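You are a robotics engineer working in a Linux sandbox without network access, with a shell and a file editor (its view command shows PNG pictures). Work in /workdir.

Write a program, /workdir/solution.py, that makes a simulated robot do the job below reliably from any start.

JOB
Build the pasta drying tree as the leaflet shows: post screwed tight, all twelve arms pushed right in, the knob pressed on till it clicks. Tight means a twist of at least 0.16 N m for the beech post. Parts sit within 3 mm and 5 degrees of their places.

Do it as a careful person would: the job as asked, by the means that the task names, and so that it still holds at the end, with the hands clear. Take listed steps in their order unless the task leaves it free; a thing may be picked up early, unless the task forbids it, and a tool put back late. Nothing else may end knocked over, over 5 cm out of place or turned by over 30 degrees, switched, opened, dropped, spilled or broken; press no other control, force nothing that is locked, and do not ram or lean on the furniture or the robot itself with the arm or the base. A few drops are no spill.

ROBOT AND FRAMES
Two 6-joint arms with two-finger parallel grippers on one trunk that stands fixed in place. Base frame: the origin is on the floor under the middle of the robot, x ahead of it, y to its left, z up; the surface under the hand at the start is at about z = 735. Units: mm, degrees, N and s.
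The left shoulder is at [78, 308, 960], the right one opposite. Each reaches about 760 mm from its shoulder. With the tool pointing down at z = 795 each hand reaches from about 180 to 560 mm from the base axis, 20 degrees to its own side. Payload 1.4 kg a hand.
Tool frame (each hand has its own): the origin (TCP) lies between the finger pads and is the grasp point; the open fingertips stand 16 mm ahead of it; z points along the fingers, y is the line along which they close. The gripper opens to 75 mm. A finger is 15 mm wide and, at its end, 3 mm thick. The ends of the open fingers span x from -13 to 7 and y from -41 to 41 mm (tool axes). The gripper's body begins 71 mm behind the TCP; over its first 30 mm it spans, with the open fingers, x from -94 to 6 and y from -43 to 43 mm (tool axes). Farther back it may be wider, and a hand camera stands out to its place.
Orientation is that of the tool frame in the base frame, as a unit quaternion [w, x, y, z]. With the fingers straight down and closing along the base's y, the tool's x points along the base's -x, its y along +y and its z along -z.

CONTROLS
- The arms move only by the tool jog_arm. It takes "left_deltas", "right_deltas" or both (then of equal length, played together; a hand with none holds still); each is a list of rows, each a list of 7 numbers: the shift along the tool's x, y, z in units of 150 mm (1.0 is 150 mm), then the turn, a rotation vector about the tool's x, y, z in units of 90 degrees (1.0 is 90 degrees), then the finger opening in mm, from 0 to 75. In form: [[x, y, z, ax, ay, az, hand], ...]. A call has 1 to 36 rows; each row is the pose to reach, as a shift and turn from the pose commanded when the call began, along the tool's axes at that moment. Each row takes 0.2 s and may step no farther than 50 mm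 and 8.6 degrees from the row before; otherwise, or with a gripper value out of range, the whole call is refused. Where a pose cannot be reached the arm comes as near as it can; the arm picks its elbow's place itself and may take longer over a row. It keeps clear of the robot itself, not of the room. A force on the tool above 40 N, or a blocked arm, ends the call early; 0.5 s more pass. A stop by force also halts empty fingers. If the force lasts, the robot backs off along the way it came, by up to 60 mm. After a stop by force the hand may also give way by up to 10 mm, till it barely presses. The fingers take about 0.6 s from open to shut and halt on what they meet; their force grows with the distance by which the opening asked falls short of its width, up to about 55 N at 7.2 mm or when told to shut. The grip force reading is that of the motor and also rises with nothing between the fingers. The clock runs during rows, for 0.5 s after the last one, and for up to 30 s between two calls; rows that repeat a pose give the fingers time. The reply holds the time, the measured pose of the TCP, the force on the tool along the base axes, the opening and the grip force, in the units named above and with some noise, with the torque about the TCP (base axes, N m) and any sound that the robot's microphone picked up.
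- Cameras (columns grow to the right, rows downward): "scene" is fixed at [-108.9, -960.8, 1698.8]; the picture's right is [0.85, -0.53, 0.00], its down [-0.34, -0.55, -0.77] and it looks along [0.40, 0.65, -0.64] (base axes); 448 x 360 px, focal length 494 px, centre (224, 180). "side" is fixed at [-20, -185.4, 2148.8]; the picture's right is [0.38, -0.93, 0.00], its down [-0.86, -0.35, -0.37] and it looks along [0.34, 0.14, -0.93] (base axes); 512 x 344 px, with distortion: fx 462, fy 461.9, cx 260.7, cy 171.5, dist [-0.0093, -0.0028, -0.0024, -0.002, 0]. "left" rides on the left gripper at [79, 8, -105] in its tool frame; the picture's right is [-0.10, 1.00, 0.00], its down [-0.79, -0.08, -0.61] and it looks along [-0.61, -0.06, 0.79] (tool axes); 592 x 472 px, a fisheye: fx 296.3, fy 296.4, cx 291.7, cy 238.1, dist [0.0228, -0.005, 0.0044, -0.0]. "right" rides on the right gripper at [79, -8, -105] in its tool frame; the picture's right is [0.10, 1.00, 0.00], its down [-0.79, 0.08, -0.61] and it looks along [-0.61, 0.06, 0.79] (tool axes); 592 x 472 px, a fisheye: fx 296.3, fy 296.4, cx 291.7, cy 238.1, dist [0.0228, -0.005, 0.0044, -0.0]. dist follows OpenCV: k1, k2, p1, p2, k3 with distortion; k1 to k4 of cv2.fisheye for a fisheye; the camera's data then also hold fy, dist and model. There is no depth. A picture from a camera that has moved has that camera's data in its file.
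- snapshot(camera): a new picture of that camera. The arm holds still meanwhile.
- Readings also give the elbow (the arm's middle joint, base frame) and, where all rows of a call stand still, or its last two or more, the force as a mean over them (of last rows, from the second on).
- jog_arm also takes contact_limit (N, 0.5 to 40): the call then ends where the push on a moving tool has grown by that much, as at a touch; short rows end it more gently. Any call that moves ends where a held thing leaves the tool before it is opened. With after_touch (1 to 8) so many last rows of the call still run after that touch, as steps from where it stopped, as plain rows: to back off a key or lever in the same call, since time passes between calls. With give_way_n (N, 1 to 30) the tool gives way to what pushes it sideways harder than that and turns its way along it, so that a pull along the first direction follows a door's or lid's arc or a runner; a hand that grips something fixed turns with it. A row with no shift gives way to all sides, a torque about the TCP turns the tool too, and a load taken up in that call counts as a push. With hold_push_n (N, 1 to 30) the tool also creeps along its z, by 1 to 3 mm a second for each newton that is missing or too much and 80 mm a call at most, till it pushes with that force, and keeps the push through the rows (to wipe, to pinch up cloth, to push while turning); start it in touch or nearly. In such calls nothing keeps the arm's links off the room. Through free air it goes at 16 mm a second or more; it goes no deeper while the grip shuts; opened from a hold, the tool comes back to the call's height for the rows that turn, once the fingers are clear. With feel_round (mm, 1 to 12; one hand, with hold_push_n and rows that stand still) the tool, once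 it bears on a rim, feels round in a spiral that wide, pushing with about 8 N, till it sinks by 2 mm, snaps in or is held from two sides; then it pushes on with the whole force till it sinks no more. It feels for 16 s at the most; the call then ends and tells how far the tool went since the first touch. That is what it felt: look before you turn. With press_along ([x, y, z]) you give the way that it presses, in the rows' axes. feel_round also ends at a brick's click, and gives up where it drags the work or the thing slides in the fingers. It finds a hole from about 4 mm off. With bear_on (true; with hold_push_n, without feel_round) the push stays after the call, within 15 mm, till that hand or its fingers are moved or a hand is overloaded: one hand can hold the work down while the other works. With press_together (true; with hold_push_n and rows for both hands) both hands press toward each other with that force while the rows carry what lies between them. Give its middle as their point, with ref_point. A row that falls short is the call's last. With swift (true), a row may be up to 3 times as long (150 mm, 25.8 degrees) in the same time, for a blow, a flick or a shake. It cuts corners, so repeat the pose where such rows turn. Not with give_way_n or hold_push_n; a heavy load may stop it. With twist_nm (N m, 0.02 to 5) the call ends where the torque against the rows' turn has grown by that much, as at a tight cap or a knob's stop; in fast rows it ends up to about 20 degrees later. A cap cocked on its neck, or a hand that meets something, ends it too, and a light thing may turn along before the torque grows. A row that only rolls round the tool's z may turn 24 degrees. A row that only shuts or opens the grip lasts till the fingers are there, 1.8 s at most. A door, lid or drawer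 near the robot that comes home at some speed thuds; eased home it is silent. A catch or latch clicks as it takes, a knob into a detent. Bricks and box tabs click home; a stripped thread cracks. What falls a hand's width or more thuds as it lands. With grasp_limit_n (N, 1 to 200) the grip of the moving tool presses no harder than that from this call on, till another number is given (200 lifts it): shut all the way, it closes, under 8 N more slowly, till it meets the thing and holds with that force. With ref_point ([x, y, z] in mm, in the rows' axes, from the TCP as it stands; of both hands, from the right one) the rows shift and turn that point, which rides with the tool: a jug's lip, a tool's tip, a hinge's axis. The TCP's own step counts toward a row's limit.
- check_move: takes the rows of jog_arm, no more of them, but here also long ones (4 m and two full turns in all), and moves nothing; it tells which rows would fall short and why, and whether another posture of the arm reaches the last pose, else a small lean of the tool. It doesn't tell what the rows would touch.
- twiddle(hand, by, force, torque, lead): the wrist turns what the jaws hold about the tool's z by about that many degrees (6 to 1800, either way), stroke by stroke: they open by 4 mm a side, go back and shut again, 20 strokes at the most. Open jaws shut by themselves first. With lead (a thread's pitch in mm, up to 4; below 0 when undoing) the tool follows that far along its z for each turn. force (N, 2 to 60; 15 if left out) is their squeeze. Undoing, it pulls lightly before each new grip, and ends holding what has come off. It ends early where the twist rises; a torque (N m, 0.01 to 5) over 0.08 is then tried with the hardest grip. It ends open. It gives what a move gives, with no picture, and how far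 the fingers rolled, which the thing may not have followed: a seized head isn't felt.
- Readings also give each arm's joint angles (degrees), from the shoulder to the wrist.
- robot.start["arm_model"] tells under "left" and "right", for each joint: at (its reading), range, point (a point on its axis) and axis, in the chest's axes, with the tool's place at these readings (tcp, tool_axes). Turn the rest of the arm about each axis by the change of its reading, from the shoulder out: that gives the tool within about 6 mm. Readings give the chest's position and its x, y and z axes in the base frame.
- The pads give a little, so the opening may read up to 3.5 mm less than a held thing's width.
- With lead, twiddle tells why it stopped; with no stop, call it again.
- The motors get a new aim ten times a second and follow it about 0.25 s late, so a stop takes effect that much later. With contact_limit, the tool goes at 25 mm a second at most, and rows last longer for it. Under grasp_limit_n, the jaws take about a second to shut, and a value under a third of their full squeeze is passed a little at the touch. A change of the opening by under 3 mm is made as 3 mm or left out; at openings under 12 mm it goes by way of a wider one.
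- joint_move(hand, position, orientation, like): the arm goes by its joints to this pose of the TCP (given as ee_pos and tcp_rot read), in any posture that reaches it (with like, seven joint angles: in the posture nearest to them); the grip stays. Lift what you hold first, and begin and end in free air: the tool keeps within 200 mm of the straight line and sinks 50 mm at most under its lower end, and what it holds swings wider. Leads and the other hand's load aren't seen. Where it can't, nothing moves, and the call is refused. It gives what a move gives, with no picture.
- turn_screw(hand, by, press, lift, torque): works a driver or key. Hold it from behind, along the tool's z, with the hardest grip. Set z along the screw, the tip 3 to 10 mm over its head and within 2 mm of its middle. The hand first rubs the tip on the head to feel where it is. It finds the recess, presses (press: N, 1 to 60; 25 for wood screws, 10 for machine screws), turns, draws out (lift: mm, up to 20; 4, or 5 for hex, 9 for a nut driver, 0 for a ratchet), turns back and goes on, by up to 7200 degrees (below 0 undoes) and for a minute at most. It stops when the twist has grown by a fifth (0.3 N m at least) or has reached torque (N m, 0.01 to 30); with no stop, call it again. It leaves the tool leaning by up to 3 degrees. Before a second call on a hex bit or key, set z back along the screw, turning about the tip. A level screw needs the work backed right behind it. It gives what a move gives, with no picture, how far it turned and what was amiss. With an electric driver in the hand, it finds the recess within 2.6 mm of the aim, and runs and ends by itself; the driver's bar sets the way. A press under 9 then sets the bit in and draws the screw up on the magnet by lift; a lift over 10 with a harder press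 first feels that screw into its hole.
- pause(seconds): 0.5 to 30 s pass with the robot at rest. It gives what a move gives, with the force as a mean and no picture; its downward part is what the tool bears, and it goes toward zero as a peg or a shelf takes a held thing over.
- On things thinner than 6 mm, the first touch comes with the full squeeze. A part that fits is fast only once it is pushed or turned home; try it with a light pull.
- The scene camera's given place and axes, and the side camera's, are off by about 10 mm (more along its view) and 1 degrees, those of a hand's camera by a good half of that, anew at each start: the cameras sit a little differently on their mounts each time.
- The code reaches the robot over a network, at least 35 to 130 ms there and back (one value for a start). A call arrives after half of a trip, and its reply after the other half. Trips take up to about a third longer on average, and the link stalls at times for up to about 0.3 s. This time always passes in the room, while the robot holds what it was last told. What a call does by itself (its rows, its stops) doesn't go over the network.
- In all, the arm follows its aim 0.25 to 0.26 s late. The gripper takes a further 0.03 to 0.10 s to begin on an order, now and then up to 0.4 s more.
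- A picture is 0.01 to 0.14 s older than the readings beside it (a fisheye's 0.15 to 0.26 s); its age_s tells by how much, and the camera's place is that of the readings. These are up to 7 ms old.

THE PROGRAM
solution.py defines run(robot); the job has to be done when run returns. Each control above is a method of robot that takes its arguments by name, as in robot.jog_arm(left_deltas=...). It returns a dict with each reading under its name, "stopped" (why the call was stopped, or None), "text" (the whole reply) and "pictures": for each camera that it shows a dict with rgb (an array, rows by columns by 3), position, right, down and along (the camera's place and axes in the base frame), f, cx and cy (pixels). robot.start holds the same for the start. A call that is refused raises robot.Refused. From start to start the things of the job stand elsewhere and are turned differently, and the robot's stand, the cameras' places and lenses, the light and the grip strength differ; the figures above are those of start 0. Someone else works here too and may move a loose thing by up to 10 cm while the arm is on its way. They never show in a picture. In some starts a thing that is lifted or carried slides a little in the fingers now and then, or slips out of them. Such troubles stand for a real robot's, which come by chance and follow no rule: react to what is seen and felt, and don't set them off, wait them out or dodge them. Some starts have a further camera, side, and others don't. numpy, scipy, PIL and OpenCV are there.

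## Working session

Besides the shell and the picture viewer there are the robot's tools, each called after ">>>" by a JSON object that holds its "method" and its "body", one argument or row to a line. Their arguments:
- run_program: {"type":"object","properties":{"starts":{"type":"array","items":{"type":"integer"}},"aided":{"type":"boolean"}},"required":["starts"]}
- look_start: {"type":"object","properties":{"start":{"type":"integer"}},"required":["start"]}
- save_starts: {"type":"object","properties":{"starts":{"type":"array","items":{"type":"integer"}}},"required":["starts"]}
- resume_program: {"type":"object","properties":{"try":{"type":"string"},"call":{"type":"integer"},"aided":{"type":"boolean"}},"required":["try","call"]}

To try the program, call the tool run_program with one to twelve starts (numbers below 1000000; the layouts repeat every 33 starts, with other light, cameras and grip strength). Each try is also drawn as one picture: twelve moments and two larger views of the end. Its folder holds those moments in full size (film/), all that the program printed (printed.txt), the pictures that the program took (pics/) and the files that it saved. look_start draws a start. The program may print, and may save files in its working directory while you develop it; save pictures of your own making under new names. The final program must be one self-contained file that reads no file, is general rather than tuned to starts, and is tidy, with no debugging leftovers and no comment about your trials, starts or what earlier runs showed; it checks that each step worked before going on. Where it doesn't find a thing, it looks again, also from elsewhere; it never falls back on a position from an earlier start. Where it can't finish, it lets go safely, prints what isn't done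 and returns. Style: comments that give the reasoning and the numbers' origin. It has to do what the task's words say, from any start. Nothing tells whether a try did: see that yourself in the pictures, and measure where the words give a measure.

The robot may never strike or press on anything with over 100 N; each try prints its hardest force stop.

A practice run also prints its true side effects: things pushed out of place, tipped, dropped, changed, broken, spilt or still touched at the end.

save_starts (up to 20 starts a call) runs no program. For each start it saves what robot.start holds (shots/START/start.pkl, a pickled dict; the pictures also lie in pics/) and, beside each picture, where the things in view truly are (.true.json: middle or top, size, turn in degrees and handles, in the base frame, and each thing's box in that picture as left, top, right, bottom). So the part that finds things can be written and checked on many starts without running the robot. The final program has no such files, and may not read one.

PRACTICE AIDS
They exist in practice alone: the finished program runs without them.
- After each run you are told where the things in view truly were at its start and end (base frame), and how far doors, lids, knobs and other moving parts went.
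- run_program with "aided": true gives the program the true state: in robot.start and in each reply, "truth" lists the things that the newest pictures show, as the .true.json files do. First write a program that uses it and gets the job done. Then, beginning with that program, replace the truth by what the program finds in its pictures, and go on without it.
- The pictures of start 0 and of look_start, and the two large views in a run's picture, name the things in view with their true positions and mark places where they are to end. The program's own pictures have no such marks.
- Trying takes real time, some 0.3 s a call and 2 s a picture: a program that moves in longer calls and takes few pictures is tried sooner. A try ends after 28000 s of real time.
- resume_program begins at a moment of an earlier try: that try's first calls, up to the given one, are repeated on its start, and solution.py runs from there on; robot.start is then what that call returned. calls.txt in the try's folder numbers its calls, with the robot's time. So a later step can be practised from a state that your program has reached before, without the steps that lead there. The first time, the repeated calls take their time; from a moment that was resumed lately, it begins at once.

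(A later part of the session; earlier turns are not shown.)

View /workdir/v/m.png

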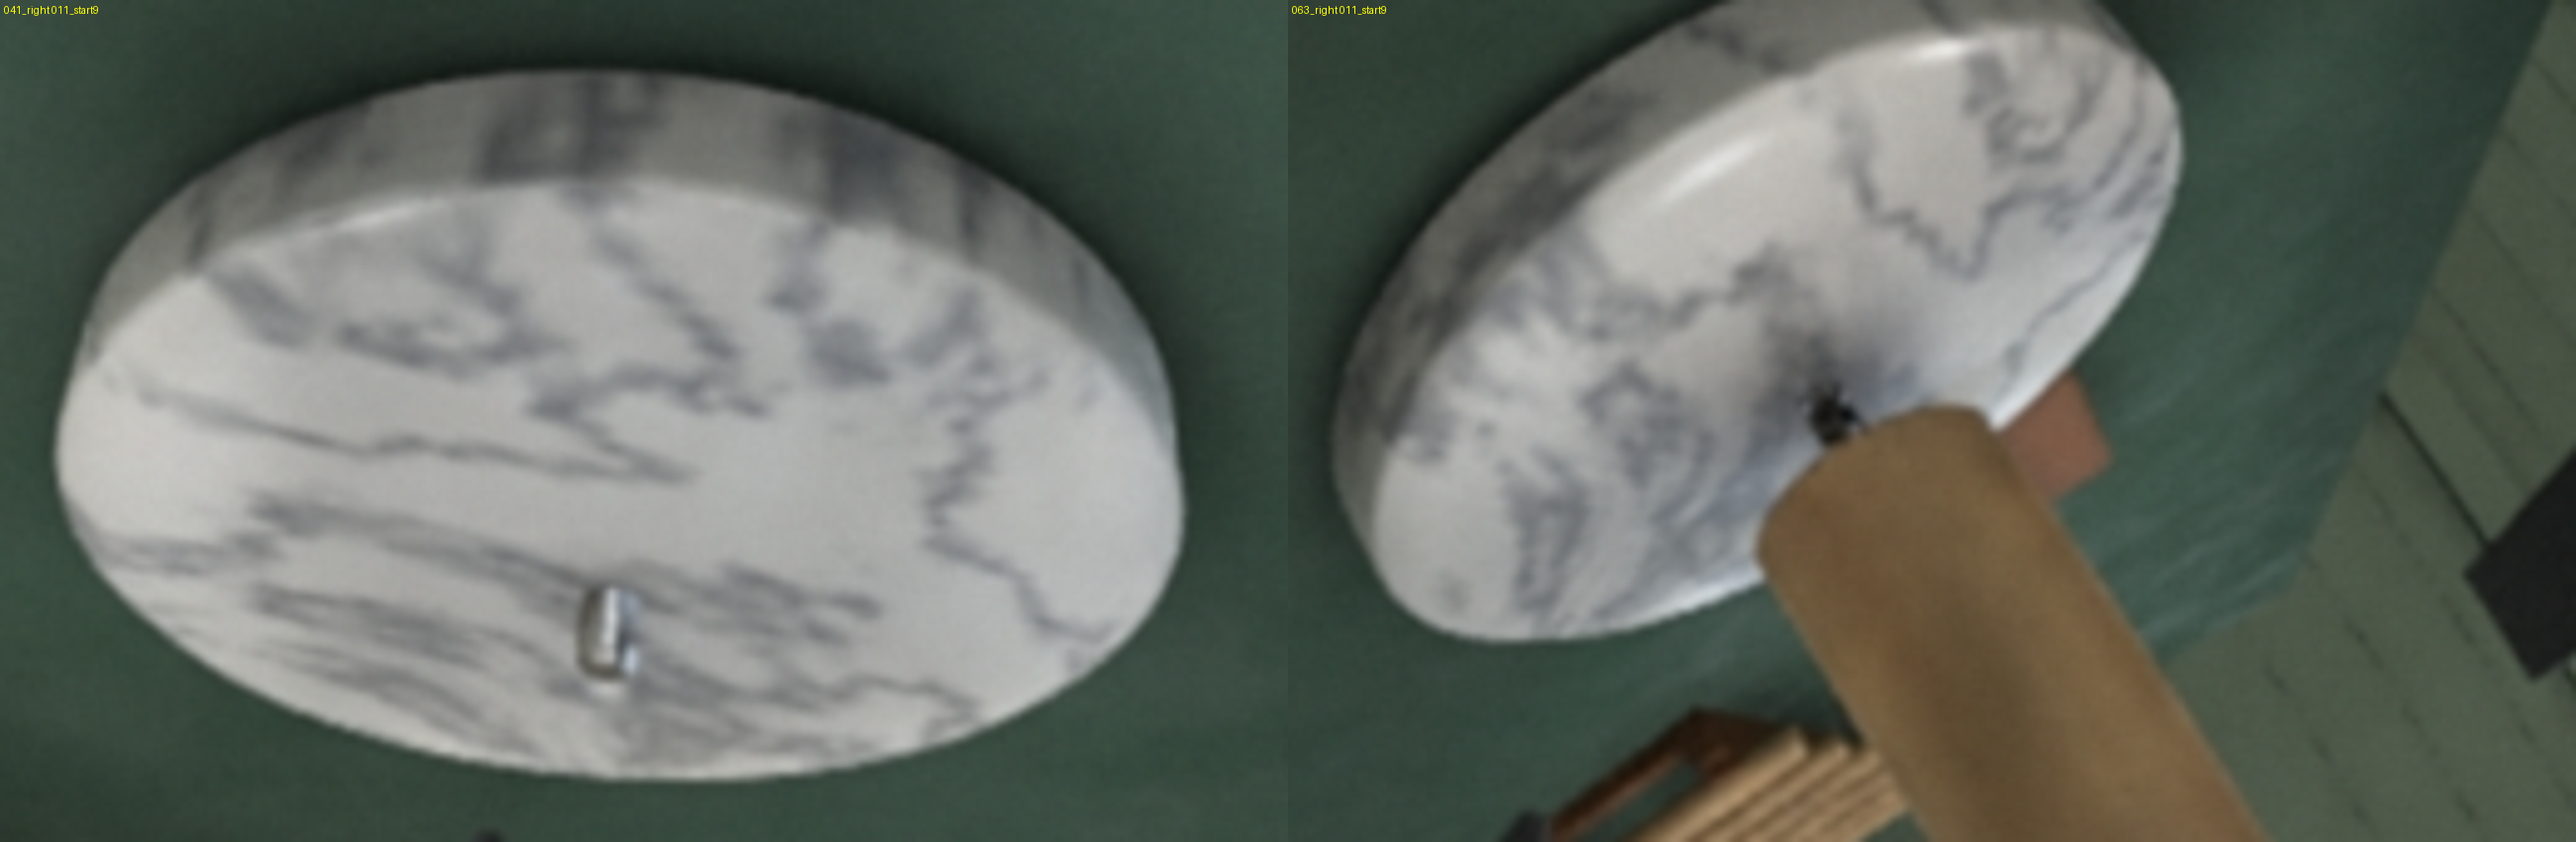

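```bash
cd /workdir && cat lay.py | head -30; python3 - <<'E'
import json,glob,numpy as np
for s in range(33):
    th=json.load(open(sorted(glob.glob(f'/workdir/shots/{s}/pics/*scene*.true.json'))[0]))['things']
    D=[t for t in th if t['name']=='dowel arm']; o=f'{s:2d}'
    for side in (1,-1):
        d=np.array([t['centre'][:2]+[t['yaw']] for t in D if t['centre'][1]*side>0])
        if len(d): i=d[:,0].argmin(); j=d[:,0].argmax(); o+=f' | {d[i].astype(int)} {d[j,:2].astype(int)}'.ljust(34)
    for t in th:
        if t['name'] in('marble foot','beech post','red top knob'): o+=f" {t['name'][:3]}{[int(v) for v in t['centre'][:2]]}"+(f"{int(t['yaw'])}/{t['tilt']}" if t['name'][0]!='m' else '')
    print(o)
E
```

```text
import json,glob,numpy as np,cv2
def truth(s):
    th={}
    for f in glob.glob(f'/workdir/shots/{s%33}/pics/*.true.json'):
        for t in json.load(open(f))['things']: th[(t['name'],tuple(t['centre']))]=t
    return list(th.values())
def draw(s,k=0.25):
    im=np.full((int(620*k)+12,int(1300*k),3),255,np.uint8)
    P=lambda p:(int((650-p[1])*k),int((760-p[0])*k)+12)
    for t in truth(s):
        c=np.array(t['centre']); a=np.radians(t['yaw']); d=np.array([np.cos(a),np.sin(a),0]); e=np.array([-d[1],d[0],0]); n=t['name']
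        if n=='marble foot': cv2.circle(im,P(c),int(75*k),(120,120,120),1)
        elif n=='dowel arm': cv2.line(im,P(c-75*d),P(c+75*d),(0,120,200),2)
        elif n=='red top knob': cv2.circle(im,P(c),int(18*k),(0,0,255),-1)
        elif n=='beech post':
            if t['tilt']<20: cv2.circle(im,P(c),int(22*k),(0,160,0),-1)
            else: cv2.line(im,P(c-105*e),P(c+105*e),(0,160,0),int(44*k))
        elif n!='arm holder': cv2.circle(im,P(c),int(35*k),(200,0,0),1)
    for y in(300,-300): cv2.circle(im,P([60,y]),int(350*k),(220,200,200),1)
    cv2.drawMarker(im,P([400,0]),(0,0,0),0,6); cv2.putText(im,str(s),(3,14),0,.5,(0,0,0),1); im[0]=im[:,0]=0
    return im
if __name__=='__main__':
    I=[draw(s) for s in range(33)]+[draw(0)*0]*2
    cv2.imwrite('/workdir/v/m.png',np.vstack([np.hstack(I[i:i+5]) for i in range(0,35,5)]))
    print(set(t['name'] for s in range(33) for t in truth(s)))
    print([t for t in truth(3) if t['name']=='beech post'],[t for t in truth(3) if t['name']=='arm holder'])
 0 | [522 190 -27] [607 360]         | [ 449 -498   -3] [ 458 -308]    mar[317, -64] bee[346, 97]-48/95 red[336, -198]-110/88
 1 | [550 400   0] [550 400]         | [ 550 -210    0] [ 550 -210]    mar[568, -23] bee[384, 99]-45/85 red[417, -95]121/88
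 2 | [512 144 -14] [554 330]         | [ 390 -299   14] [ 436 -484]    mar[415, -137] bee[422, 88]-170/90 red[246, -135]-82/0
 3 | [479 284 -24] [556 458]         | [ 313 -388  -10] [ 346 -201]    mar[465, -9] bee[336, 72]96/90 red[259, -54]-123/88
 4 | [527 436   5] [546 247]         | [ 570 -354   -7] [ 594 -166]    mar[468, 10] bee[485, 180]36/90 red[438, -146]141/88
 5 | [555 280 -13] [599 465]         | [ 329 -178   17] [ 385 -360]    mar[428, 3] bee[309, 168]-103/0 red[281, -80]-117/0
 6 | [479 291 -16] [533 473]         | [ 375 -378  -34] [ 483 -222]    mar[386, 37] bee[319, 168]18/95 red[320, -104]-24/88
 7 | [432 432   4] [446 243]         | [ 317 -244    7] [ 339 -432]    mar[479, 44] bee[304, 78]-71/90 red[320, -165]153/88
 8 | [406 536   1] [425 347]         | [ 343 -149   16] [ 396 -332]    mar[281, 75] bee[322, 314]40/90 red[399, -69]113/88
 9 | [502 352   7] [529 164]         | [ 448 -470  -11] [ 485 -284]    mar[627, 13] bee[461, 110]46/90 red[397, -198]49/88
10 | [526 346 -10] [556 533]         | [493 -47   3] [ 505 -237]       mar[599, 165] bee[434, 298]6/90 red[349, 34]-126/88
11 | [266 274  -6] [286 463]         | [ 366 -387  -15] [ 415 -204]    mar[486, 90] bee[249, 94]-54/85 red[273, -101]-137/88
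12 | [527 217  -6] [548 406]         | [ 442 -334   -2] [ 449 -144]    mar[563, -10] bee[495, 147]-56/87 red[363, -36]12/88
13 | [526 118 -14] [559 267]         | [ 335 -309   38] [ 451 -459]    mar[565, -69] bee[432, 59]3/90 red[335, -172]152/88
14 | [396 221  -2] [404 411]         | [ 254 -328  -16] [ 307 -146]    mar[498, 97] bee[297, 180]-165/90 red[211, -65]-44/88
15 | [511 440   5] [528 251]         | [ 419 -410  -32] [ 519 -249]    mar[562, 49] bee[411, 91]121/90 red[556, -155]-142/88
16 | [456 119 -23] [529 294]         | [ 366 -532  -10] [ 398 -345]    mar[476, -109] bee[337, 103]-5/85 red[465, -245]109/88
17 | [523 444  26] [606 273]         | [ 445 -206   33] [ 550 -365]    mar[527, 117] bee[351, 216]-109/0 red[437, -91]116/88
18 | [396 171  -1] [401 361]         | [ 431 -459  -24] [ 508 -285]    mar[535, -108] bee[385, 66]-86/0 red[320, -114]173/88
19 | [484 502   9] [519 316]         | [ 327 -175   21] [ 394 -353]    mar[514, 117] bee[459, 262]64/90 red[421, -56]18/88
20 | [494 299 -14] [540 483]         | [ 351 -194   35] [ 461 -349]    mar[330, 113] bee[391, 229]-75/90 red[334, -88]-166/88
21 | [446 396  37] [560 245]         | [ 407 -129   21] [ 476 -306]    mar[513, 29] bee[306, 121]-25/85 red[300, -205]41/88
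22 | [485 307  16] [536 124]         | [ 435 -285    9] [ 465 -473]    mar[476, -67] bee[280, -74]-163/85 red[439, -210]-110/88
23 | [432  87  -2] [437 276]         | [ 394 -233    0] [ 395 -385]    mar[475, -70] bee[345, 41]19/90 red[316, -140]31/88
24 | [528 449  27] [613 279]         | [ 469 -209    3] [ 477 -398]    mar[530, 16] bee[339, 36]106/90 red[334, -127]28/88
25 | [546 116 -10] [577 304]         | [ 441 -257   39] [ 561 -404]    mar[501, -62] bee[294, 78]-25/95 red[310, -104]-156/88
26 | [280 403   2] [288 213]         | [ 393 -363  -37] [ 506 -211]    mar[472, -29] bee[419, 165]-7/86 red[246, -66]-159/88
27 | [425 377  17] [485 196]         | [ 426 -345  -13] [ 469 -159]    mar[557, 35] bee[397, 156]39/90 red[227, -100]-61/88
28 | [324 148 -26] [407 319]         | [ 341 -285   16] [ 392 -468]    mar[496, -86] bee[349, -67]-57/90 red[326, -194]3/88
29 | [515 358   7] [539 170]         | [ 395 -472  -30] [ 491 -308]    mar[558, -99] bee[518, 119]79/93 red[389, -184]109/88
30 | [547 323 -17] [604 504]         | [ 425 -321   -9] [ 456 -133]    mar[324, 87] bee[421, 303]-64/85 red[501, -39]69/88
31 | [410 419   9] [441 232]         | [ 379 -239   13] [ 421 -425]    mar[338, -18] bee[421, 158]4/87 red[333, -154]-114/0
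32 | [499 452   5] [517 263]         | [ 422 -365  -26] [ 505 -194]    mar[563, 14] bee[483, 215]70/92 red[413, 40]163/88
```

```bash
cd /workdir && rm -rf src_v2 && cp -r src src_v2 && python3 - <<'E'
import re
def sub(f,a,b,n=1):
    s=open(f).read(); assert s.count(a)>=1,(f,a); open(f,'w').write(s.replace(a,b) if n==0 else s.replace(a,b,n))
p1,p2,p3='src/p1_base.py','src/p2_vision.py','src/p3_motion.py'
sub(p1,"FOOT_R, FOOT_H, STUD_H = 75.0, 20.0, 15.0\n","FOOT_R, FOOT_RIM, FOOT_H = 75.0, 20.0, 24.0     # its top rises a little from the rim inwards\nSTUD_R, STUD_H = 4.0, 11.0\n")
sub(p2,'''z out of the hole, x up the post."""
    return along(heading(HOLE_TURN * level + 180 * half), HOLE_Z[level] * Z)''','''z out of the hole, x down the post."""
    return along(heading(HOLE_TURN * level + 180 * half), HOLE_Z[level] * Z, -Z)''')
sub(p2,'FOOT = [upright("marble", 0, FOOT_H, FOOT_R)]','FOOT = [upright("marble", 0, FOOT_RIM, FOOT_R)]')
sub(p2,'STUD = [upright(None, FOOT_H, FOOT_H + STUD_H, 4)]\n','''STUD = [upright(None, FOOT_H, FOOT_H + STUD_H, STUD_R)]
TREE = POST + [upright("marble", -FOOT_H, FOOT_RIM - FOOT_H, FOOT_R)]   # in the post's frame
''')
sub(p2,'''    up, side, out = hole_frame(*hole)[:3, :3].T''','''    down, side, out = hole_frame(*hole)[:3, :3].T''')
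sub(p2,'DOWEL_R * c * up + facing','DOWEL_R * c * down + facing')
sub(p2,'c * side - s * up, -c * up - s * side','c * side - s * down, -c * down - s * side')
sub(p2,'''        self.freedom = np.ones(6) ''','''        self.fast = False                       # whether it stays where it is when it is let go
        self.freedom = np.ones(6) ''')
sub(p2,'''def from_above(views, height):
    """Maps of the colours, and of bare table, on the level plane at this height; and what was seen."""''','''def from_above(views, height, known=()):
    """Maps of the colours, and of bare table, on a level plane, as seen past the known solids."""''')
sub(p2,'''        total = total + w[..., None]''','''        w *= ~hidden(place(camera), (GRID + height * Z).reshape(-1, 3), known, 2.5).reshape(w.shape)
        total = total + w[..., None]''')
sub(p2,'''    maps = (total / weight[..., None]).astype(np.float32)
    return dict(zip(COLOURS + ("table",), np.moveaxis(maps, -1, 0)), seen=np.float32(weight > 0.05))''','''    return dict(zip(COLOURS + ("table",), np.moveaxis(np.float32(total / weight[..., None]), -1, 0)))''')
sub(p2,'''def guess_foot(views):
    """A white disc with little white round it, which tells it from the leaflet and the floor."""
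    maps = from_above(views, TABLE + FOOT_H)''','''def guess_foot(views):
    """A white disc with little white round it, which tells it from the leaflet and the floor."""
    maps = from_above(views, TABLE + FOOT_RIM)''')
sub(p2,'''def turned_to_holes(''','''def guess_dowel(views, known):
    """A thin bar of beech that no known thing explains: on the table, on a rack, or aslant."""
    score, at, angle, height = max((find_bars(from_above(views, TABLE + h, known)["wood"], DOWEL_L, DOWEL_R) + (h,)
                                    for h in (DOWEL_R, RACK_H + 4)), key=lambda found: found[0])
    dbg("stray", score, at, angle, height)  #D
    ways = [unit(heading(angle + turn) + rise * Z) for turn in (-3, 0, 3) for rise in np.linspace(-0.24, 0.24, 9)]
    return [along(way, at + (TABLE + h) * Z - way * DOWEL_L / 2 + aside * heading(angle + 90))
            for way in ways for h in (DOWEL_R, 14, RACK_H, 32) for aside in (-3, 0, 3)
            if h - abs(way[2]) * DOWEL_L / 2 > 2 and score > 0.2]


def veins(view, centre):
    """The marble's fine pattern on rings round the post, a column for every 2 degrees; 0 where hidden."""
    points = centre + np.arange(30, 69, 2)[:, None, None] * heading(np.arange(0, 360, 2))
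    uv = view.project(view.camera(), points)
    shown = cv2.erode(np.float32(sample(view.soft, uv)[..., 1] > 0.6), np.ones((3, 5)))
    light = sample(view.light, uv) * shown
    around = cv2.blur(light, (15, 5)) / (cv2.blur(shown, (15, 5)) + 1e-6)
    return np.clip(light - around, -0.12, 0.12) * shown


def turn_between(before, after):
    """The angle by which one pattern of veins is turned against another."""
    match = np.fft.irfft((np.fft.rfft(before).conj() * np.fft.rfft(after)).sum(0))
    dbg("veins", wrap(2.0 * match.argmax()), match.max() / np.sqrt((before ** 2).sum() * (after ** 2).sum()), np.sort(match)[-12] / match.max(), match[0] / match.max())  #D
    return wrap(2.0 * match.argmax())


def turned_to_holes(''')

sub(p3,'''CLUTTER_H = 13.0 ''','''SIGHT_BALLS = np.array([[55, 0, -50, 3], [35, 0, 0, 3]])  # the camera's view of what lies before the fingers
# Where check_move finds the robot itself: the slab that carries the arms, and round each upper arm.
SLAB, UPPER_ARM_R = np.array([178.0, 443, 867]), 58.0
CLUTTER_H = 13.0 ''')
sub(p3,'''def backed(T, by):
    return T @ frame(p=-by * Z)''','''def backed(T, by):
    return T @ frame(p=-np.multiply.outer(by, Z))''')
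s=open(p3).read()
a=s.index("    def balls(self"); b=s.index("    def route(self")
s=s[:a]+'''    def hand_balls(self, arm, width=None, load=True):
        """Balls in the tool frame that cover the hand and what it holds."""
        finger = FINGER_BALLS + [0, (max(arm.grip, arm.width) if width is None else width) / 2, 0, 0]
        hand = [finger, finger * [1, -1, 1, 1], BODY_BALLS]
        for thing in self.held(arm) if load else []:
            for _, a, b, r in thing.solids_at(thing.pose):
                run = np.linspace(a, b, 2 + int(norm(b - a) / 15))
                inset = np.clip(np.minimum(norm(run - a), norm(run - b)), 0.7 * r, r) if norm(b - a) else r
                hand.append(np.c_[run, inset * np.ones(len(run))])
        return np.vstack(hand)

    @staticmethod
    def true_balls(arm, q, hand, rough=False):
        """Centres and radii of the hand's balls and of some along the forearm, for each joint pose."""
        tool, points, _ = chain(arm.side, q + (arm.error[OFFSET] if rough else arm.bend(q.mean(0))))
        links = [points[:, 3] + t * (points[:, k] - points[:, 3]) for k, t in ((4, 0.5), (2, 0), (2, 0.25), (2, 0.5))]
        centres = np.concatenate([carry(tool, hand[:, :3]), np.stack(links, 1)], 1)
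        return carry(arm.base(), centres), np.r_[hand[:, 3], 48, 48, 40, 40]

    @staticmethod
    def own_room(arm, q, hand):
        """The hand's distance to the robot itself, by the readings, as the robot judges it."""
        tool, points, _ = chain(arm.side, q)
        hand = np.vstack([hand, SIGHT_BALLS])
        centres = carry(tool, hand[:, :3])
        outside = np.concatenate([centres[..., :1], abs(centres[..., 1:2]), centres[..., 2:]], -1) - SLAB
        slab = norm(np.maximum(outside, 0)) + np.minimum(outside.max(-1), 0)
        way, off = unit(points[:, 2:3] - points[:, 1:2]), centres - points[:, 1:2]
        link = norm(off - np.clip(dot(off, way), -90, UPPER_ARM)[..., None] * way) - UPPER_ARM_R
        return (np.minimum(slab, link) - hand[:, 3]).min(1)

    def clearance(self, arm, q, without=(), width=None, load=True, partner=None, rough=False):
        """For each joint pose, the least distance to the table, the things and the robot.

        The other arm counts at the joint poses given as partner, else where it is.
        """
        hand, other = self.hand_balls(arm, width, load), self.other(arm)
        centres, radii = self.true_balls(arm, q, hand, rough)
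        height, cells = centres[..., 2] - TABLE, cell_of(centres)
        room = np.minimum.reduce([height, np.maximum(self.clutter[cells], height - CLUTTER_H),
                                  np.maximum(self.leaflet[cells], height - LEAFLET_H)])
        low, high = centres.min((0, 1)) - 110, centres.max((0, 1)) + 110
        for _, a, b, r in self.solids(list(without) + self.held(arm), frames=True):
            if (np.maximum(a, b) + r < low).any() or (np.minimum(a, b) - r > high).any():
                continue
            length, off = norm(b - a), centres - a
            if length:
                run = off @ unit(b - a)
                side = np.sqrt(np.maximum(np.einsum("...i,...i", off, off) - run ** 2, 0)) - r
                end = abs(run - length / 2) - length / 2
                room = np.minimum(room, np.where(np.minimum(side, end) > 0, np.hypot(side, end), np.maximum(side, end)))
            else:
                room = np.minimum(room, norm(off) - r)
        for theirs in [other.told] if partner is None else partner:
            middles, sizes = self.true_balls(other, theirs[None], self.hand_balls(other, load=False))
            for middle, r in zip(middles[0, ::2], sizes[::2]):
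                room = np.minimum(room, norm(centres - middle) - r - 12)
        return np.minimum((room - radii).min(1), self.own_room(arm, q, hand))

    def ease(self, arm, tools, without, width, backs=(0,)):
        """How comfortably an empty hand takes these poses, also backed off; -inf where it cannot."""
        q = np.array([arm.rough_reading_for(backed(tools, by)) for by in backs])
        slack = leeway(q).min(0)
        score, good = np.full(slack.shape, -np.inf), slack > 4
        if good.any():
            room = np.min([self.clearance(arm, at[good], without, width, False, (), True) for at in q], 0)
            score[good] = np.where(room > -1, np.minimum(slack[good], 20) + 4 * np.minimum(room, 6), -np.inf)
        return score + self.variety * self.random.normal(size=score.shape)

'''+s[b:]
a=s.index("    def viewpoint(self")
s=s[:a]+'''    def viewpoint(self, arm, target, back, unlike=(), partner=None):
        """Joint readings that point the hand at a target from a free side, across these azimuths."""
        turn, pitch, roll = combinations(np.arange(-180, 180, 15), (25, 40, 55, 70), (0, -40, 40, -80, 80))
        tools = backed(frame(pointing(turn, pitch, roll), target), back)
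        q = arm.rough_reading_for(tools)
        cost = (norm(q - arm.told) / 12 + abs(roll) / 8 + abs(pitch - 50) / 3 + 2 * np.maximum(0, 15 - leeway(q))
                + sum(weight * np.cos((turn - angle) * RAD) ** 6 for angle, weight in unlike))
        good = np.flatnonzero(leeway(q) > 5)
        room = self.clearance(arm, q[good], width=75, partner=partner) if len(good) else np.zeros(1)
        if room.max() < 12:
            raise Mishap(f"no place for the {arm.name} camera")
        best = good[np.argmin(cost[good] + np.where(room > 12, np.maximum(0, 35 - room), np.inf))]
        dbg("viewpoint", turn[best], pitch[best], roll[best], cost[best], unlike)  #D
        return arm.reading_for(tools[best])
'''
s=s.replace('''        self.note(robot.start)
''','''        self.variety = 0.0                      # grows after mishaps, so that plans do not repeat
        self.note(robot.start)
''')
open(p3,'w').write(s)
E
cat > src/p4_job.py <<'E'


# ---------------------------------------------------------------- handling

# Joint readings from which the two cameras see the whole table from some 40 cm up. The wrist
# turns both ways between them, so that its errors can be told from the other joints'.
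SURVEY = np.array([[-5, -5, 92, 86, 90, 0], [5, 12, 78, 72, 95, 75],
                   [30, 5, 85, 70, 90, 0], [-5, 10, 80, 78, 85, -80]], float)
HOVER = 60.0                                    # how far short of a grasp the hand stops to look
SPARE = 18.0                                    # how much wider than a thing the fingers open
AROUND = np.arange(0, 360, 15)


def knob_grasps(turns, pitches):
    """By the ball; at pitch 0 from straight above a standing knob."""
    turn, pitch = combinations(turns, pitches)
    return backed(frame(pointing(turn, pitch), BALL_Z * Z), 4)


def rod_grasps(turns, heights, leans, backs=(4,), flips=(0,)):
    """From the side of the post or a dowel, leaning towards its origin; at turn 0 along its x."""
    turn, height, lean, back, flip = combinations(turns, heights, leans, backs, flips)
    return backed(frame(pointing(turn, 90 - lean, flip), height[:, None] * Z), back)


def flat(shift, turn):
    """The spread of a thing that rests at a known height."""
    return np.array([shift, shift, 0.4, 0.1, 0.1, turn])


class Handler(Rig):
    """Picks things up and puts them down."""

    passing = None                              # a thing that is only being taken elsewhere

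    def scene(self, *first):
        """The things worth fitting to a picture, these ones first."""
        return list(first) + [t for t in self.things
                              if t.solids and t.pose is not None and not t.holder and t not in first]

    def check(self, arm, thing, complaint):
        """Looks at a thing and its surroundings; it has to be where it is thought to be."""
        if (self.look(arm, *self.scene(thing))[1][0] or 0) < 0.5:
            raise Mishap(f"the {thing.name} {complaint}")

    def free_table(self, without):
        """For each cell, the distance to anything on the table but these things."""
        return np.minimum(self.clutter, distance_to(covered(self.solids(without, frames=True), 0)))

    def rest(self, *arms):
        """Takes hands to their own sides, clear of the tree and the racks."""
        self.travel({arm: SURVEY[0] for arm in arms if norm(arm.told - SURVEY[0]) > 1})

    def take(self, picks):
        """Grips things, {arm: (thing, grasp in its frame)}, after a last look at each from close by."""
        self.rest(*(arm for arm in self.arms if arm not in picks and not self.held(arm)))
        goals = {arm: arm.reading_for(backed(thing.pose @ grasp, HOVER)) for arm, (thing, grasp) in picks.items()}
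        self.travel(goals, min(75, max(thing.width for thing, _ in picks.values()) + SPARE))
        moves = {}
        for arm, (thing, grasp) in picks.items():
            self.loosen(thing, thing.freedom * [1, 1, 1, 0.5, 0.5, 0.5])
            self.check(arm, thing, "is not where it was")
            halfway = self.line(arm, backed(thing.pose @ grasp, HOVER / 2))
            rows = self.rows(arm, np.vstack([halfway, self.line(arm, thing.pose @ grasp, halfway[-1])]), STEADY)
            moves[arm] = rows + rows[-1:]
        if not self.play(moves):
            raise Mishap("a hand met something on its way to a grasp")
        self.settle({arm: thing.pose @ grasp for arm, (thing, grasp) in picks.items()}, 2.5)
        self.squeeze({arm: 0 for arm in picks}, grasp_limit_n=200)
        missed = [arm for arm, (thing, _) in picks.items() if abs(arm.width + 1 - thing.width) > 3]
        for arm, (thing, grasp) in picks.items():
            if arm not in missed:
                # The flat pads bring what they close on into their middle plane, the tool's y = 0.
                pose = inv(arm.tool()) @ thing.pose
                level_axis = pose[2, 3] * 0 + grasp[2, 3] * Z
                axis = unit(pose[:3, 2] * [1, 0, 1])
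                pose = along(axis, carry(pose, level_axis) * [1, 0, 1] - grasp[2, 3] * axis, pose[:3, 0])
                self.put(thing, arm.tool() @ pose, 0.3 * np.ones(6), arm)
                self.loosen(thing, [1, 0, 1, 0, 0.7, 0], arm.tool()[:3, :3])
                arm.load = thing.weight
        if missed:
            raise Mishap(f"the {missed[0].name} hand missed the {picks[missed[0]][0].name}")

    def lift(self, arms, by=45):
        """Lifts what the hands hold straight up, and sees how it sits in the fingers."""
        self.glide({arm: shifted(arm.tool(), by * Z) for arm in arms}, STEADY, relative=True)
        for arm in arms:
            self.see_held(self.picture(arm))

    def see_held(self, view):
        """Fits what a hand holds. It can slide between the pads, so a poor fit is tried more widely."""
        thing, = self.held(view.arm)
        for slide in (0, 5, 12):
            self.loosen(thing, [slide, 0, slide, 0, slide, 0], view.arm.tool()[:3, :3])
            fit = self.see(view, thing, 0.6)
            if fit is None or fit >= 0.6:
                break

    def let_go(self, arm, spread, pose=None):
        """From now on the held thing stands by itself; the fingers have yet to open."""
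        thing, = self.held(arm)
        self.put(thing, thing.world() if pose is None else pose, spread)
        arm.load = 0.0

    def withdraw(self, *arms):
        """Opens the fingers and backs them off."""
        moves = {}
        for arm in arms:
            opening = min(75, arm.width + SPARE) if arm.grip == 0 else arm.grip
            moves[arm] = ([(arm.read, arm.grip)] + [(arm.read, opening)] * 3
                          + self.rows(arm, self.line(arm, backed(arm.tool(), HOVER), arm.read), BRISK, opening))
            moves[arm] += moves[arm][-1:]
        self.play(moves)

    def plan(self, thing, grasps, targets, costs):
        """The arm, grasp and target with which a thing is best moved; None if there are none."""
        best, opening = (-np.inf, None), thing.width + SPARE
        for arm in self.arms:
            if self.held(arm):
                continue
            picking = self.ease(arm, thing.pose @ grasps, [thing], opening, (0, HOVER))
            picking -= 0.4 * thing.weight * abs(grasps[:, 2, 3] - thing.solids[0].b[2] / 2)
            order = [i for i in np.argsort(-picking)[:150] if picking[i] > -np.inf]
            tools = targets @ grasps[order][:, None]
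            hope = picking[order][:, None] - costs + np.minimum(leeway(arm.rough_reading_for(tools)), 20)
            for i, j in [np.unravel_index(np.argsort(-hope, None)[:700], hope.shape)] if order else []:
                score = picking[order][i] - costs[j] + self.ease(arm, tools[i, j], [thing], opening, (0, HOVER))
                k = score.argmax()
                if score[k] > best[0]:
                    best = score[k], (arm, grasps[order[i[k]]], targets[j[k]])
        dbg("plan", thing.name, best[0], best[1] and (best[1][0].name, place(best[1][2]), (thing.pose @ best[1][1])[:3, 2], (best[1][2] @ best[1][1])[:3, 2]))  #D
        return best[1]

    def put_down(self, arm, target):
        thing, = self.held(arm)
        self.travel({arm: arm.reading_for(shifted(target @ inv(thing.pose), 35 * Z))})
        self.glide({arm: shifted(target @ inv(thing.pose), -0.5 * Z)}, 10, relative=True)
        self.let_go(arm, [4, 4, 1, 1, 1, 4], target)
        self.withdraw(arm)

    def move(self, thing, arm, grasp, target):
        """Picks a thing up and puts it down on the table again."""
        self.passing = thing
        self.take({arm: (thing, grasp)})
        self.lift([arm])
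        self.put_down(arm, target)
        self.passing = None
        self.check(arm, thing, "did not stay as it was put down")

    def places(self, thing, lying):
        """Poses on free table, lying (with x down) or standing, and what their nearness to things costs."""
        length, radius = thing.solids[-1].b[2] * lying, thing.width / 2
        x, y, turn = combinations(np.arange(240, 580, 30), np.arange(-480, 490, 30), np.arange(0, 360, 30))
        middles = np.c_[x, y, 0 * x + TABLE + lying * (radius - 0.5)]
        under = middles + np.linspace(-0.5, 0.5, 9)[:, None, None] * length * heading(turn)
        free = self.free_table([thing])[cell_of(under)].min(0) - radius
        poses = frame(spin(2, turn) @ along(X if lying else Z, x=-Z)[:3, :3], under[0])
        cost = np.maximum(0, 45 - free) + norm(middles - place(thing.world())) / 30
        return poses[free > 15], cost[free > 15]

    def lay_down(self, thing, grasps, next_grasps, takers):
        """Lays a round thing in the open, where one of these arms finds one of the next grasps easy."""
        targets, cost = self.places(thing, True)
        order = np.argsort(cost)[:1200]
        targets, cost = targets[order], cost[order]
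        cost -= np.max([self.ease(arm, targets @ grasp, [thing], thing.width + SPARE, (0, HOVER))
                        for arm in takers for grasp in next_grasps], 0)
        order = np.argsort(cost)[:300:3]
        roll = inv(along(thing.pose[:3, 2], place(thing.pose), -Z)) @ thing.pose
        plan = self.plan(thing, grasps, targets[order] @ roll, cost[order])
        if plan is None:
            raise Mishap(f"no way to move the {thing.name}")
        self.move(thing, *plan)

    def put_away(self, arm):
        """Puts what a hand holds on the table, standing or lying as it now is."""
        thing, = self.held(arm)
        now = thing.world()
        lying = now[2, 2] < 0.7
        targets, cost = self.places(thing, lying)
        order = np.argsort(cost)[:600]
        targets = targets[order] @ (inv(along(now[:3, 2], place(now), -Z)) @ now if lying else frame())
        for above in (0, 4, 8, 16):             # the fingers may reach below a thin thing
            score = self.ease(arm, shifted(targets, above * Z) @ inv(thing.pose), [thing], thing.width + SPARE)
            if score.max() > -np.inf:
                return self.put_down(arm, shifted(targets[np.argmax(score - cost[order])], above * Z))
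        raise Mishap(f"no place to put the {thing.name} down")
E
sed -i 's/                level_axis = pose\[2, 3\] \* 0 + grasp\[2, 3\] \* Z\n//' src/p4_job.py
python3 - <<'E'
f='/workdir/src/p4_job.py'; s=open(f).read()
s=s.replace('''                pose = inv(arm.tool()) @ thing.pose
                level_axis = pose[2, 3] * 0 + grasp[2, 3] * Z
                axis = unit(pose[:3, 2] * [1, 0, 1])
                pose = along(axis, carry(pose, level_axis) * [1, 0, 1] - grasp[2, 3] * axis, pose[:3, 0])
''','''                pose, height = inv(arm.tool()) @ thing.pose, grasp[2, 3]
                axis = unit(pose[:3, 2] * [1, 0, 1])
                pose = along(axis, carry(pose, height * Z) * [1, 0, 1] - height * axis, pose[:3, 0])
''')
open(f,'w').write(s)
E
cat > src/p5_post.py <<'E'


# ---------------------------------------------------------------- the job

FOOT_DRAG = 8.0                                 # N that slide the foot over the table
STROKE_LEAN = 19.0                              # with more, the gripper's body would touch the post
STROKE_GRASP = rod_grasps([0], [85], [STROKE_LEAN])[0]      # low, so that a stroke cannot tip the foot
CLUTCH = 30.0                                   # N of grip: turns the foot along, slips before it strips
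THREAD_TURN = 1080.0                            # the thread is three turns long
FACING = 15.0                                   # a level is fitted with its holes so far left of the y axis
# Near the outer end and inside the rack's rail; the second depth takes a dowel off the bare table.
DOWEL_GRASPS = rod_grasps([0], (104, 95), (33, 27), (4, 12))
END_FOR_END = frame(spin(0, 180), DOWEL_L * Z)
ATTEMPTS = 14


class Job(Handler):

    def __init__(self, robot):
        super().__init__(robot)
        self.racks = {arm: self.add("rack", RACK, RACK_RAILS) for arm in self.arms}
        self.foot = self.add("foot", FOOT, STUD, width=2 * STUD_R)
        self.post = self.add("post", POST, width=2 * POST_R, weight=0.26)
        self.knob = self.add("knob", KNOB, width=2 * BALL_R)
        self.foot.fast = True
        self.tree = None                        # foot and post once they are joined, and all that is added
        self.dowels = []                        # the arms that are not yet part of the tree
        self.spot = None                        # where the tree is built
        self.screwed, self.tight, self.level, self.capped = 0.0, False, 0, False

    def retire(self, *things):
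        for thing in things:
            self.things.remove(thing)

    # ---- finding

    def review(self, views, things, least=0.7):
        """Fits things to pictures taken before; True if each fits well in at least one."""
        best = np.zeros(len(things))
        for view in views:
            self.drift(view.arm, view.q)
            best = np.maximum(best, [self.see(view, thing) or 0 for thing in things])
        return bool((best > least).all())

    def adopt(self, thing, guesses, views, spread):
        """Takes the likeliest of the guessed poses and fits it."""
        thing.pose = None
        if guesses:
            self.put(thing, max(guesses, key=lambda pose: sum(v.likeness(thing, pose) for v in views)), spread)
            if self.review(views, [thing]):
                return True
        thing.pose = None
        return False

    def find_racks(self, views):
        """A rack's six dowels make a known pattern, which calibrates the arm above it."""
        for arm, rack in self.racks.items():
            own = [view for view in views if view.arm is arm]
            pose, best = guess_rack(own, arm.side)
            if pose is None:
                raise Mishap(f"the {arm.name} rack was not found")
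            self.put(rack, pose, flat(4, 2))
            self.drift(arm, best.q)
            self.tie(rack, best)
            self.review(sorted(own, key=lambda view: norm(view.q - best.q)), [rack])
        if not self.review(views, list(self.racks.values())):
            raise Mishap("the racks were not found")
        for rack in self.racks.values():
            for _, a, b, _ in rack.solids_at(rack.pose):
                self.dowels.append(self.add("dowel", DOWEL, width=2 * DOWEL_R))
                self.put(self.dowels[-1], along(b - a, a, -Z), flat(1, 0.3))
                self.loosen(self.dowels[-1], [0, 0, 5, 0, 0, 0], self.dowels[-1].pose[:3, :3])
            rack.solids = []

    def find_foot(self, views):
        return self.adopt(self.foot, guess_foot(views), views, flat(8, 0.1))

    def find_post(self, views):
        post = self.post
        post.solids, post.holes = POST[:1], []
        found = self.adopt(post, guess_post(views, self.solids([post], frames=True)), views, [6, 6, 5, 2, 2, 2])
        post.solids, post.holes = list(POST), list(HOLES)
        if not found:
            return False
        pose, score = turned_to_holes(views, post.pose, HOLES, may_flip=post.pose[2, 2] < 0.5)
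        self.put(post, pose, [3, 3, 3, 1, 1, 1])
        self.loosen(post, [0, 0, 2, 0, 0, 3], pose[:3, :3])
        return score > 0.8 and self.review(views, [post])

    def find_knob(self, views):
        return self.adopt(self.knob, guess_knob(views), views, [4, 4, 1, 3, 3, 10])

    def find_tree(self, views):
        turns = np.arange(0, 180, 6) if self.level else [0]
        guesses = [shifted(foot, FOOT_H * Z) @ frame(spin(2, turn)) for foot in guess_foot(views) for turn in turns]
        return self.adopt(self.tree, guesses, views, flat(8, 4)) and (self.level or not self.tight or self.find_holes(views))

    def find_holes(self, views):
        tree = self.tree
        pose, score = turned_to_holes(views, tree.pose, HOLES, may_flip=False)
        dbg("hole slide", pose[2, 3] - tree.pose[2, 3])  #D
        tree.pose, tree.holes = frame(pose[:3, :3], place(tree.pose)), list(HOLES)
        self.loosen(tree, [0, 0, 0, 0, 0, 4])
        return score > 0.25 and self.review(views, [tree], 0.5)

    def map_table(self, views):
        """Where low things lie that are not tracked, or the table ends, and where the leaflet is."""
        bare = np.max([from_above([view], TABLE)["table"] for view in views], 0) > 0.6
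        bare |= covered(self.solids(frames=True), 7)
        other = cv2.morphologyEx(np.uint8(~bare), cv2.MORPH_OPEN, np.ones((3, 3))) > 0
        self.clutter = distance_to(other)
        # The leaflet leans away, so from here it covers the plane from its lower edge backwards.
        white = (from_above(views, TABLE)["marble"] > 0.5) & other & (GRID[..., 0] > 520)
        self.leaflet = distance_to(cv2.morphologyEx(np.uint8(white), cv2.MORPH_OPEN, np.ones((7, 7))) > 0)

    def survey(self):
        """Looks over the whole table, and searches anew for whatever is not where it was."""
        views = []
        for q in SURVEY:
            self.travel({arm: q + self.variety * self.random.uniform(-1, 1, 6) * [1, 0.5, 0.5, 0, 1, 3]
                         for arm in self.arms}, 75)
            for arm in self.arms:
                views.append(self.picture(arm))
                if not self.held(arm):
                    self.see_fingers(views[-1])
        if any(rack.solids for rack in self.racks.values()):
            self.find_racks(views)
        for thing in self.scene():
            self.loosen(thing, 3 * thing.freedom)
            if not self.review(views, [thing], 0.65):
                thing.pose = None
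        finders = [(self.tree, self.find_tree), (self.foot, self.find_foot), (self.post, self.find_post),
                   (self.knob, self.find_knob)]
        for thing, find in finders:
            if thing in self.things and thing.pose is None and not find(views):
                thing.pose = None
                raise Mishap(f"the {thing.name} was not found")
        for dowel in self.dowels:
            if dowel.pose is None:
                dowel.fast = False
                if not self.adopt(dowel, guess_dowel(views, self.solids()), views, [4, 4, 4, 3, 3, 3]):
                    break
        self.review(views, self.scene())
        self.map_table(views)
        if self.tree is None:
            self.spot = self.work_spot([self.knob, self.post])

    # ---- making room

    def work_spot(self, without):
        """Where both arms reach well, clear of the racks, with a free way for the foot to get there."""
        x, y = combinations(np.arange(330, 470, 10), np.arange(-130, 140, 10))
        spots, now = np.c_[x, y, 0 * x + TABLE], place(self.foot.pose)
        free = self.free_table([self.foot] + without) - FOOT_R
        way = free[cell_of(now + np.linspace(0, 1, 15)[:, None, None] * (spots - now))]
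        wanted = np.minimum(12, free[cell_of(now)] + np.linspace(0, 30, 15))[:, None]
        dowels = [s for dowel in self.dowels if dowel.pose is not None for s in dowel.solids_at(dowel.pose)]
        apart = np.min([to_segment(spots, s.a, s.b) for s in dowels], 0)
        cost = (20 * np.maximum(0, wanted - way).max(0) + np.maximum(0, 220 - apart)
                + (x - 390) ** 2 / 100 + y ** 2 / 400 + 0.05 * norm(spots - now))
        dbg("spot", spots[cost.argmin()], cost.min(), apart[cost.argmin()], way[:, cost.argmin()].min())  #D
        return spots[cost.argmin()]

    def park_knob(self):
        """Stands the knob up where the tree's arms will not overhang it.

        A lying knob is taken aslant one way and set down aslant the other way. Where its
        surroundings forbid that, it is first laid down in the open.
        """
        knob = self.knob
        foot = place((self.tree or self.foot).pose)
        for _ in range(4):
            x, y = combinations(np.arange(240, 540, 20), np.arange(-540, 550, 20))
            spots = np.vstack([np.c_[x, y, 0 * x + TABLE], np.r_[place(knob.pose)[:2], TABLE]])
            short = np.maximum.reduce([260 - norm(spots - self.spot), 130 - to_segment(spots, foot, self.spot),
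                                       75 - self.free_table([knob])[cell_of(spots)], 0 * spots[:, 0]])
            stands = knob.pose[2, 2] > 0.9
            if stands and short[-1] < short.min() + 25:
                return
            cost = short + norm(spots - place(knob.pose)) / 25
            good = [i for i in np.argsort(cost) if short[i] < short.min() + 15]
            turn, i = combinations(np.arange(0, 360, 30), good[:120:4])
            plan = self.plan(knob, knob_grasps(AROUND, (0, 15, 30) if stands else (-52, -47, -42, 42, 47, 52)),
                             frame(spin(2, turn), spots[i]), cost[i])
            if plan:
                self.move(knob, *plan)
            else:
                self.lay_down(knob, knob_grasps(AROUND, (-115, -90, -65, 65, 90, 115)), knob_grasps([0], [52]),
                              self.arms)
        raise Mishap("the knob would not stand")

    def stud_grasp(self, arm, to):
        """The best grasp of the stud by the fingertips for dragging the foot to a place, and its ease."""
        turn, pitch, roll = combinations(np.arange(-90, 91, 15), (0, 15, 30, 40, 48), (0, -45, 45, -90, 90))
        grasps = backed(frame(pointing(turn, pitch, roll), (FOOT_H + 9) * Z), 10)
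        score = np.min([self.ease(arm, frame(p=at) @ grasps, [self.foot], 30, (0, HOVER))
                        for at in np.linspace(place(self.foot.pose), to, 4)], 0) - pitch / 8 - abs(roll) / 20
        return inv(frame(self.foot.pose[:3, :3])) @ grasps[score.argmax()], score.max()

    def slide_foot(self, arm, to):
        foot = self.foot
        if norm(to - place(foot.pose)) < 20:
            return
        grasp, score = self.stud_grasp(arm, to)
        if score == -np.inf:
            raise Mishap("the foot is out of reach")
        self.take({arm: (foot, grasp)})
        path = self.line(arm, shifted(arm.tool(), (to - place(foot.world())) * [1, 1, 0]))
        drag = FOOT_DRAG * unit((to - place(foot.world())) * [1, 1, 0])
        rows = self.rows(arm, np.vstack([path[0], pushing(arm, path, drag), path[-1]]), 15)
        self.play({arm: rows + rows[-1:]})
        self.let_go(arm, flat(6, 0.1), frame(p=np.r_[place(arm.tool() @ inv(grasp))[:2], TABLE]))
        self.withdraw(arm)
        self.check(arm, foot, "got away")
        if norm(to - place(foot.pose)) > 30:
            raise Mishap("the foot did not slide to its place")

    # ---- setting one thing on another

    def centre_over(self, arm, base, height):
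        """Holds a thing 5 mm over a point on the base's axis, and returns the tool's pose for touching it.

        One view tells depth poorly, so the other hand looks from two sides.
        """
        thing, = self.held(arm)
        helper = self.other(arm)
        self.loosen(thing, [1, 0.5, 1, 0.5, 1, 0.5], arm.tool()[:3, :3])
        view = self.picture(arm)
        self.see_held(view)
        self.see(view, base)
        unlike = [(azimuth(arm.tool()[:3, 2]), 15)]
        for turn in range(6):
            if turn < 2:
                self.travel({helper: self.viewpoint(helper, carry(base.pose, (height + 15) * Z), 110, unlike)}, 75)
                unlike.append((azimuth(helper.tool()[:3, 2]), 80))
            fits = [fit or 0 for fit in self.look(helper, base, thing)[1]]
            if fits[0] < 0.5:
                raise Mishap(f"the {base.name} is not where it was")
            if fits[1] < 0.5:
                self.loosen(thing, [3, 0.5, 3, 0.5, 3, 0.5], arm.tool()[:3, :3])
            now = thing.world()
            goal = along(Z, carry(base.pose, (height + (5 if turn else 12)) * Z), now[:3, 0])
            off = gap(now, goal)
            dbg(thing.name, "off", off)  #D
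            if turn > 1 and fits[1] >= 0.5 and norm(off[:2]) < 1.5 and norm(off[3:]) < 1.5:
                return shifted(goal, -5 * Z) @ inv(thing.pose)
            self.glide({arm: goal @ inv(thing.pose)}, GENTLE, relative=True)
        raise Mishap(f"the {thing.name} could not be centred")

    def feel(self, seats, force, wide):
        """Rows that take tools to poses and circle there with a light push; seats: {arm: (pose, way)}.

        Friction holds a tip still, so the circles are wider than the offset that they find.
        """
        moves = {}
        for arm, (seat, way) in seats.items():
            count = np.arange(20)
            radii = wide * np.minimum(np.minimum(count / 9, 1), (19 - count) / 3)
            circles = (radii[:, None] * heading(55 * count)) @ along(way)[:3, :3].T
            path = np.vstack([paced(self.line(arm, seat, arm.q), 3),
                              pushing(arm, np.array([arm.reading_for(shifted(seat, by)) for by in circles]), force * way)])
            moves[arm] = [(q + arm.told - arm.q, 0) for q in path]
        return moves

    # ---- the post

    def stroke_range(self, arm, grasp, at):
        """The widest clockwise run (120 at most) in which a hand can hold the upright post: span, start."""
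        turns = np.arange(270, -271, -10)
        tools = frame(spin(2, turns), at) @ grasp
        q = arm.rough_reading_for(tools)
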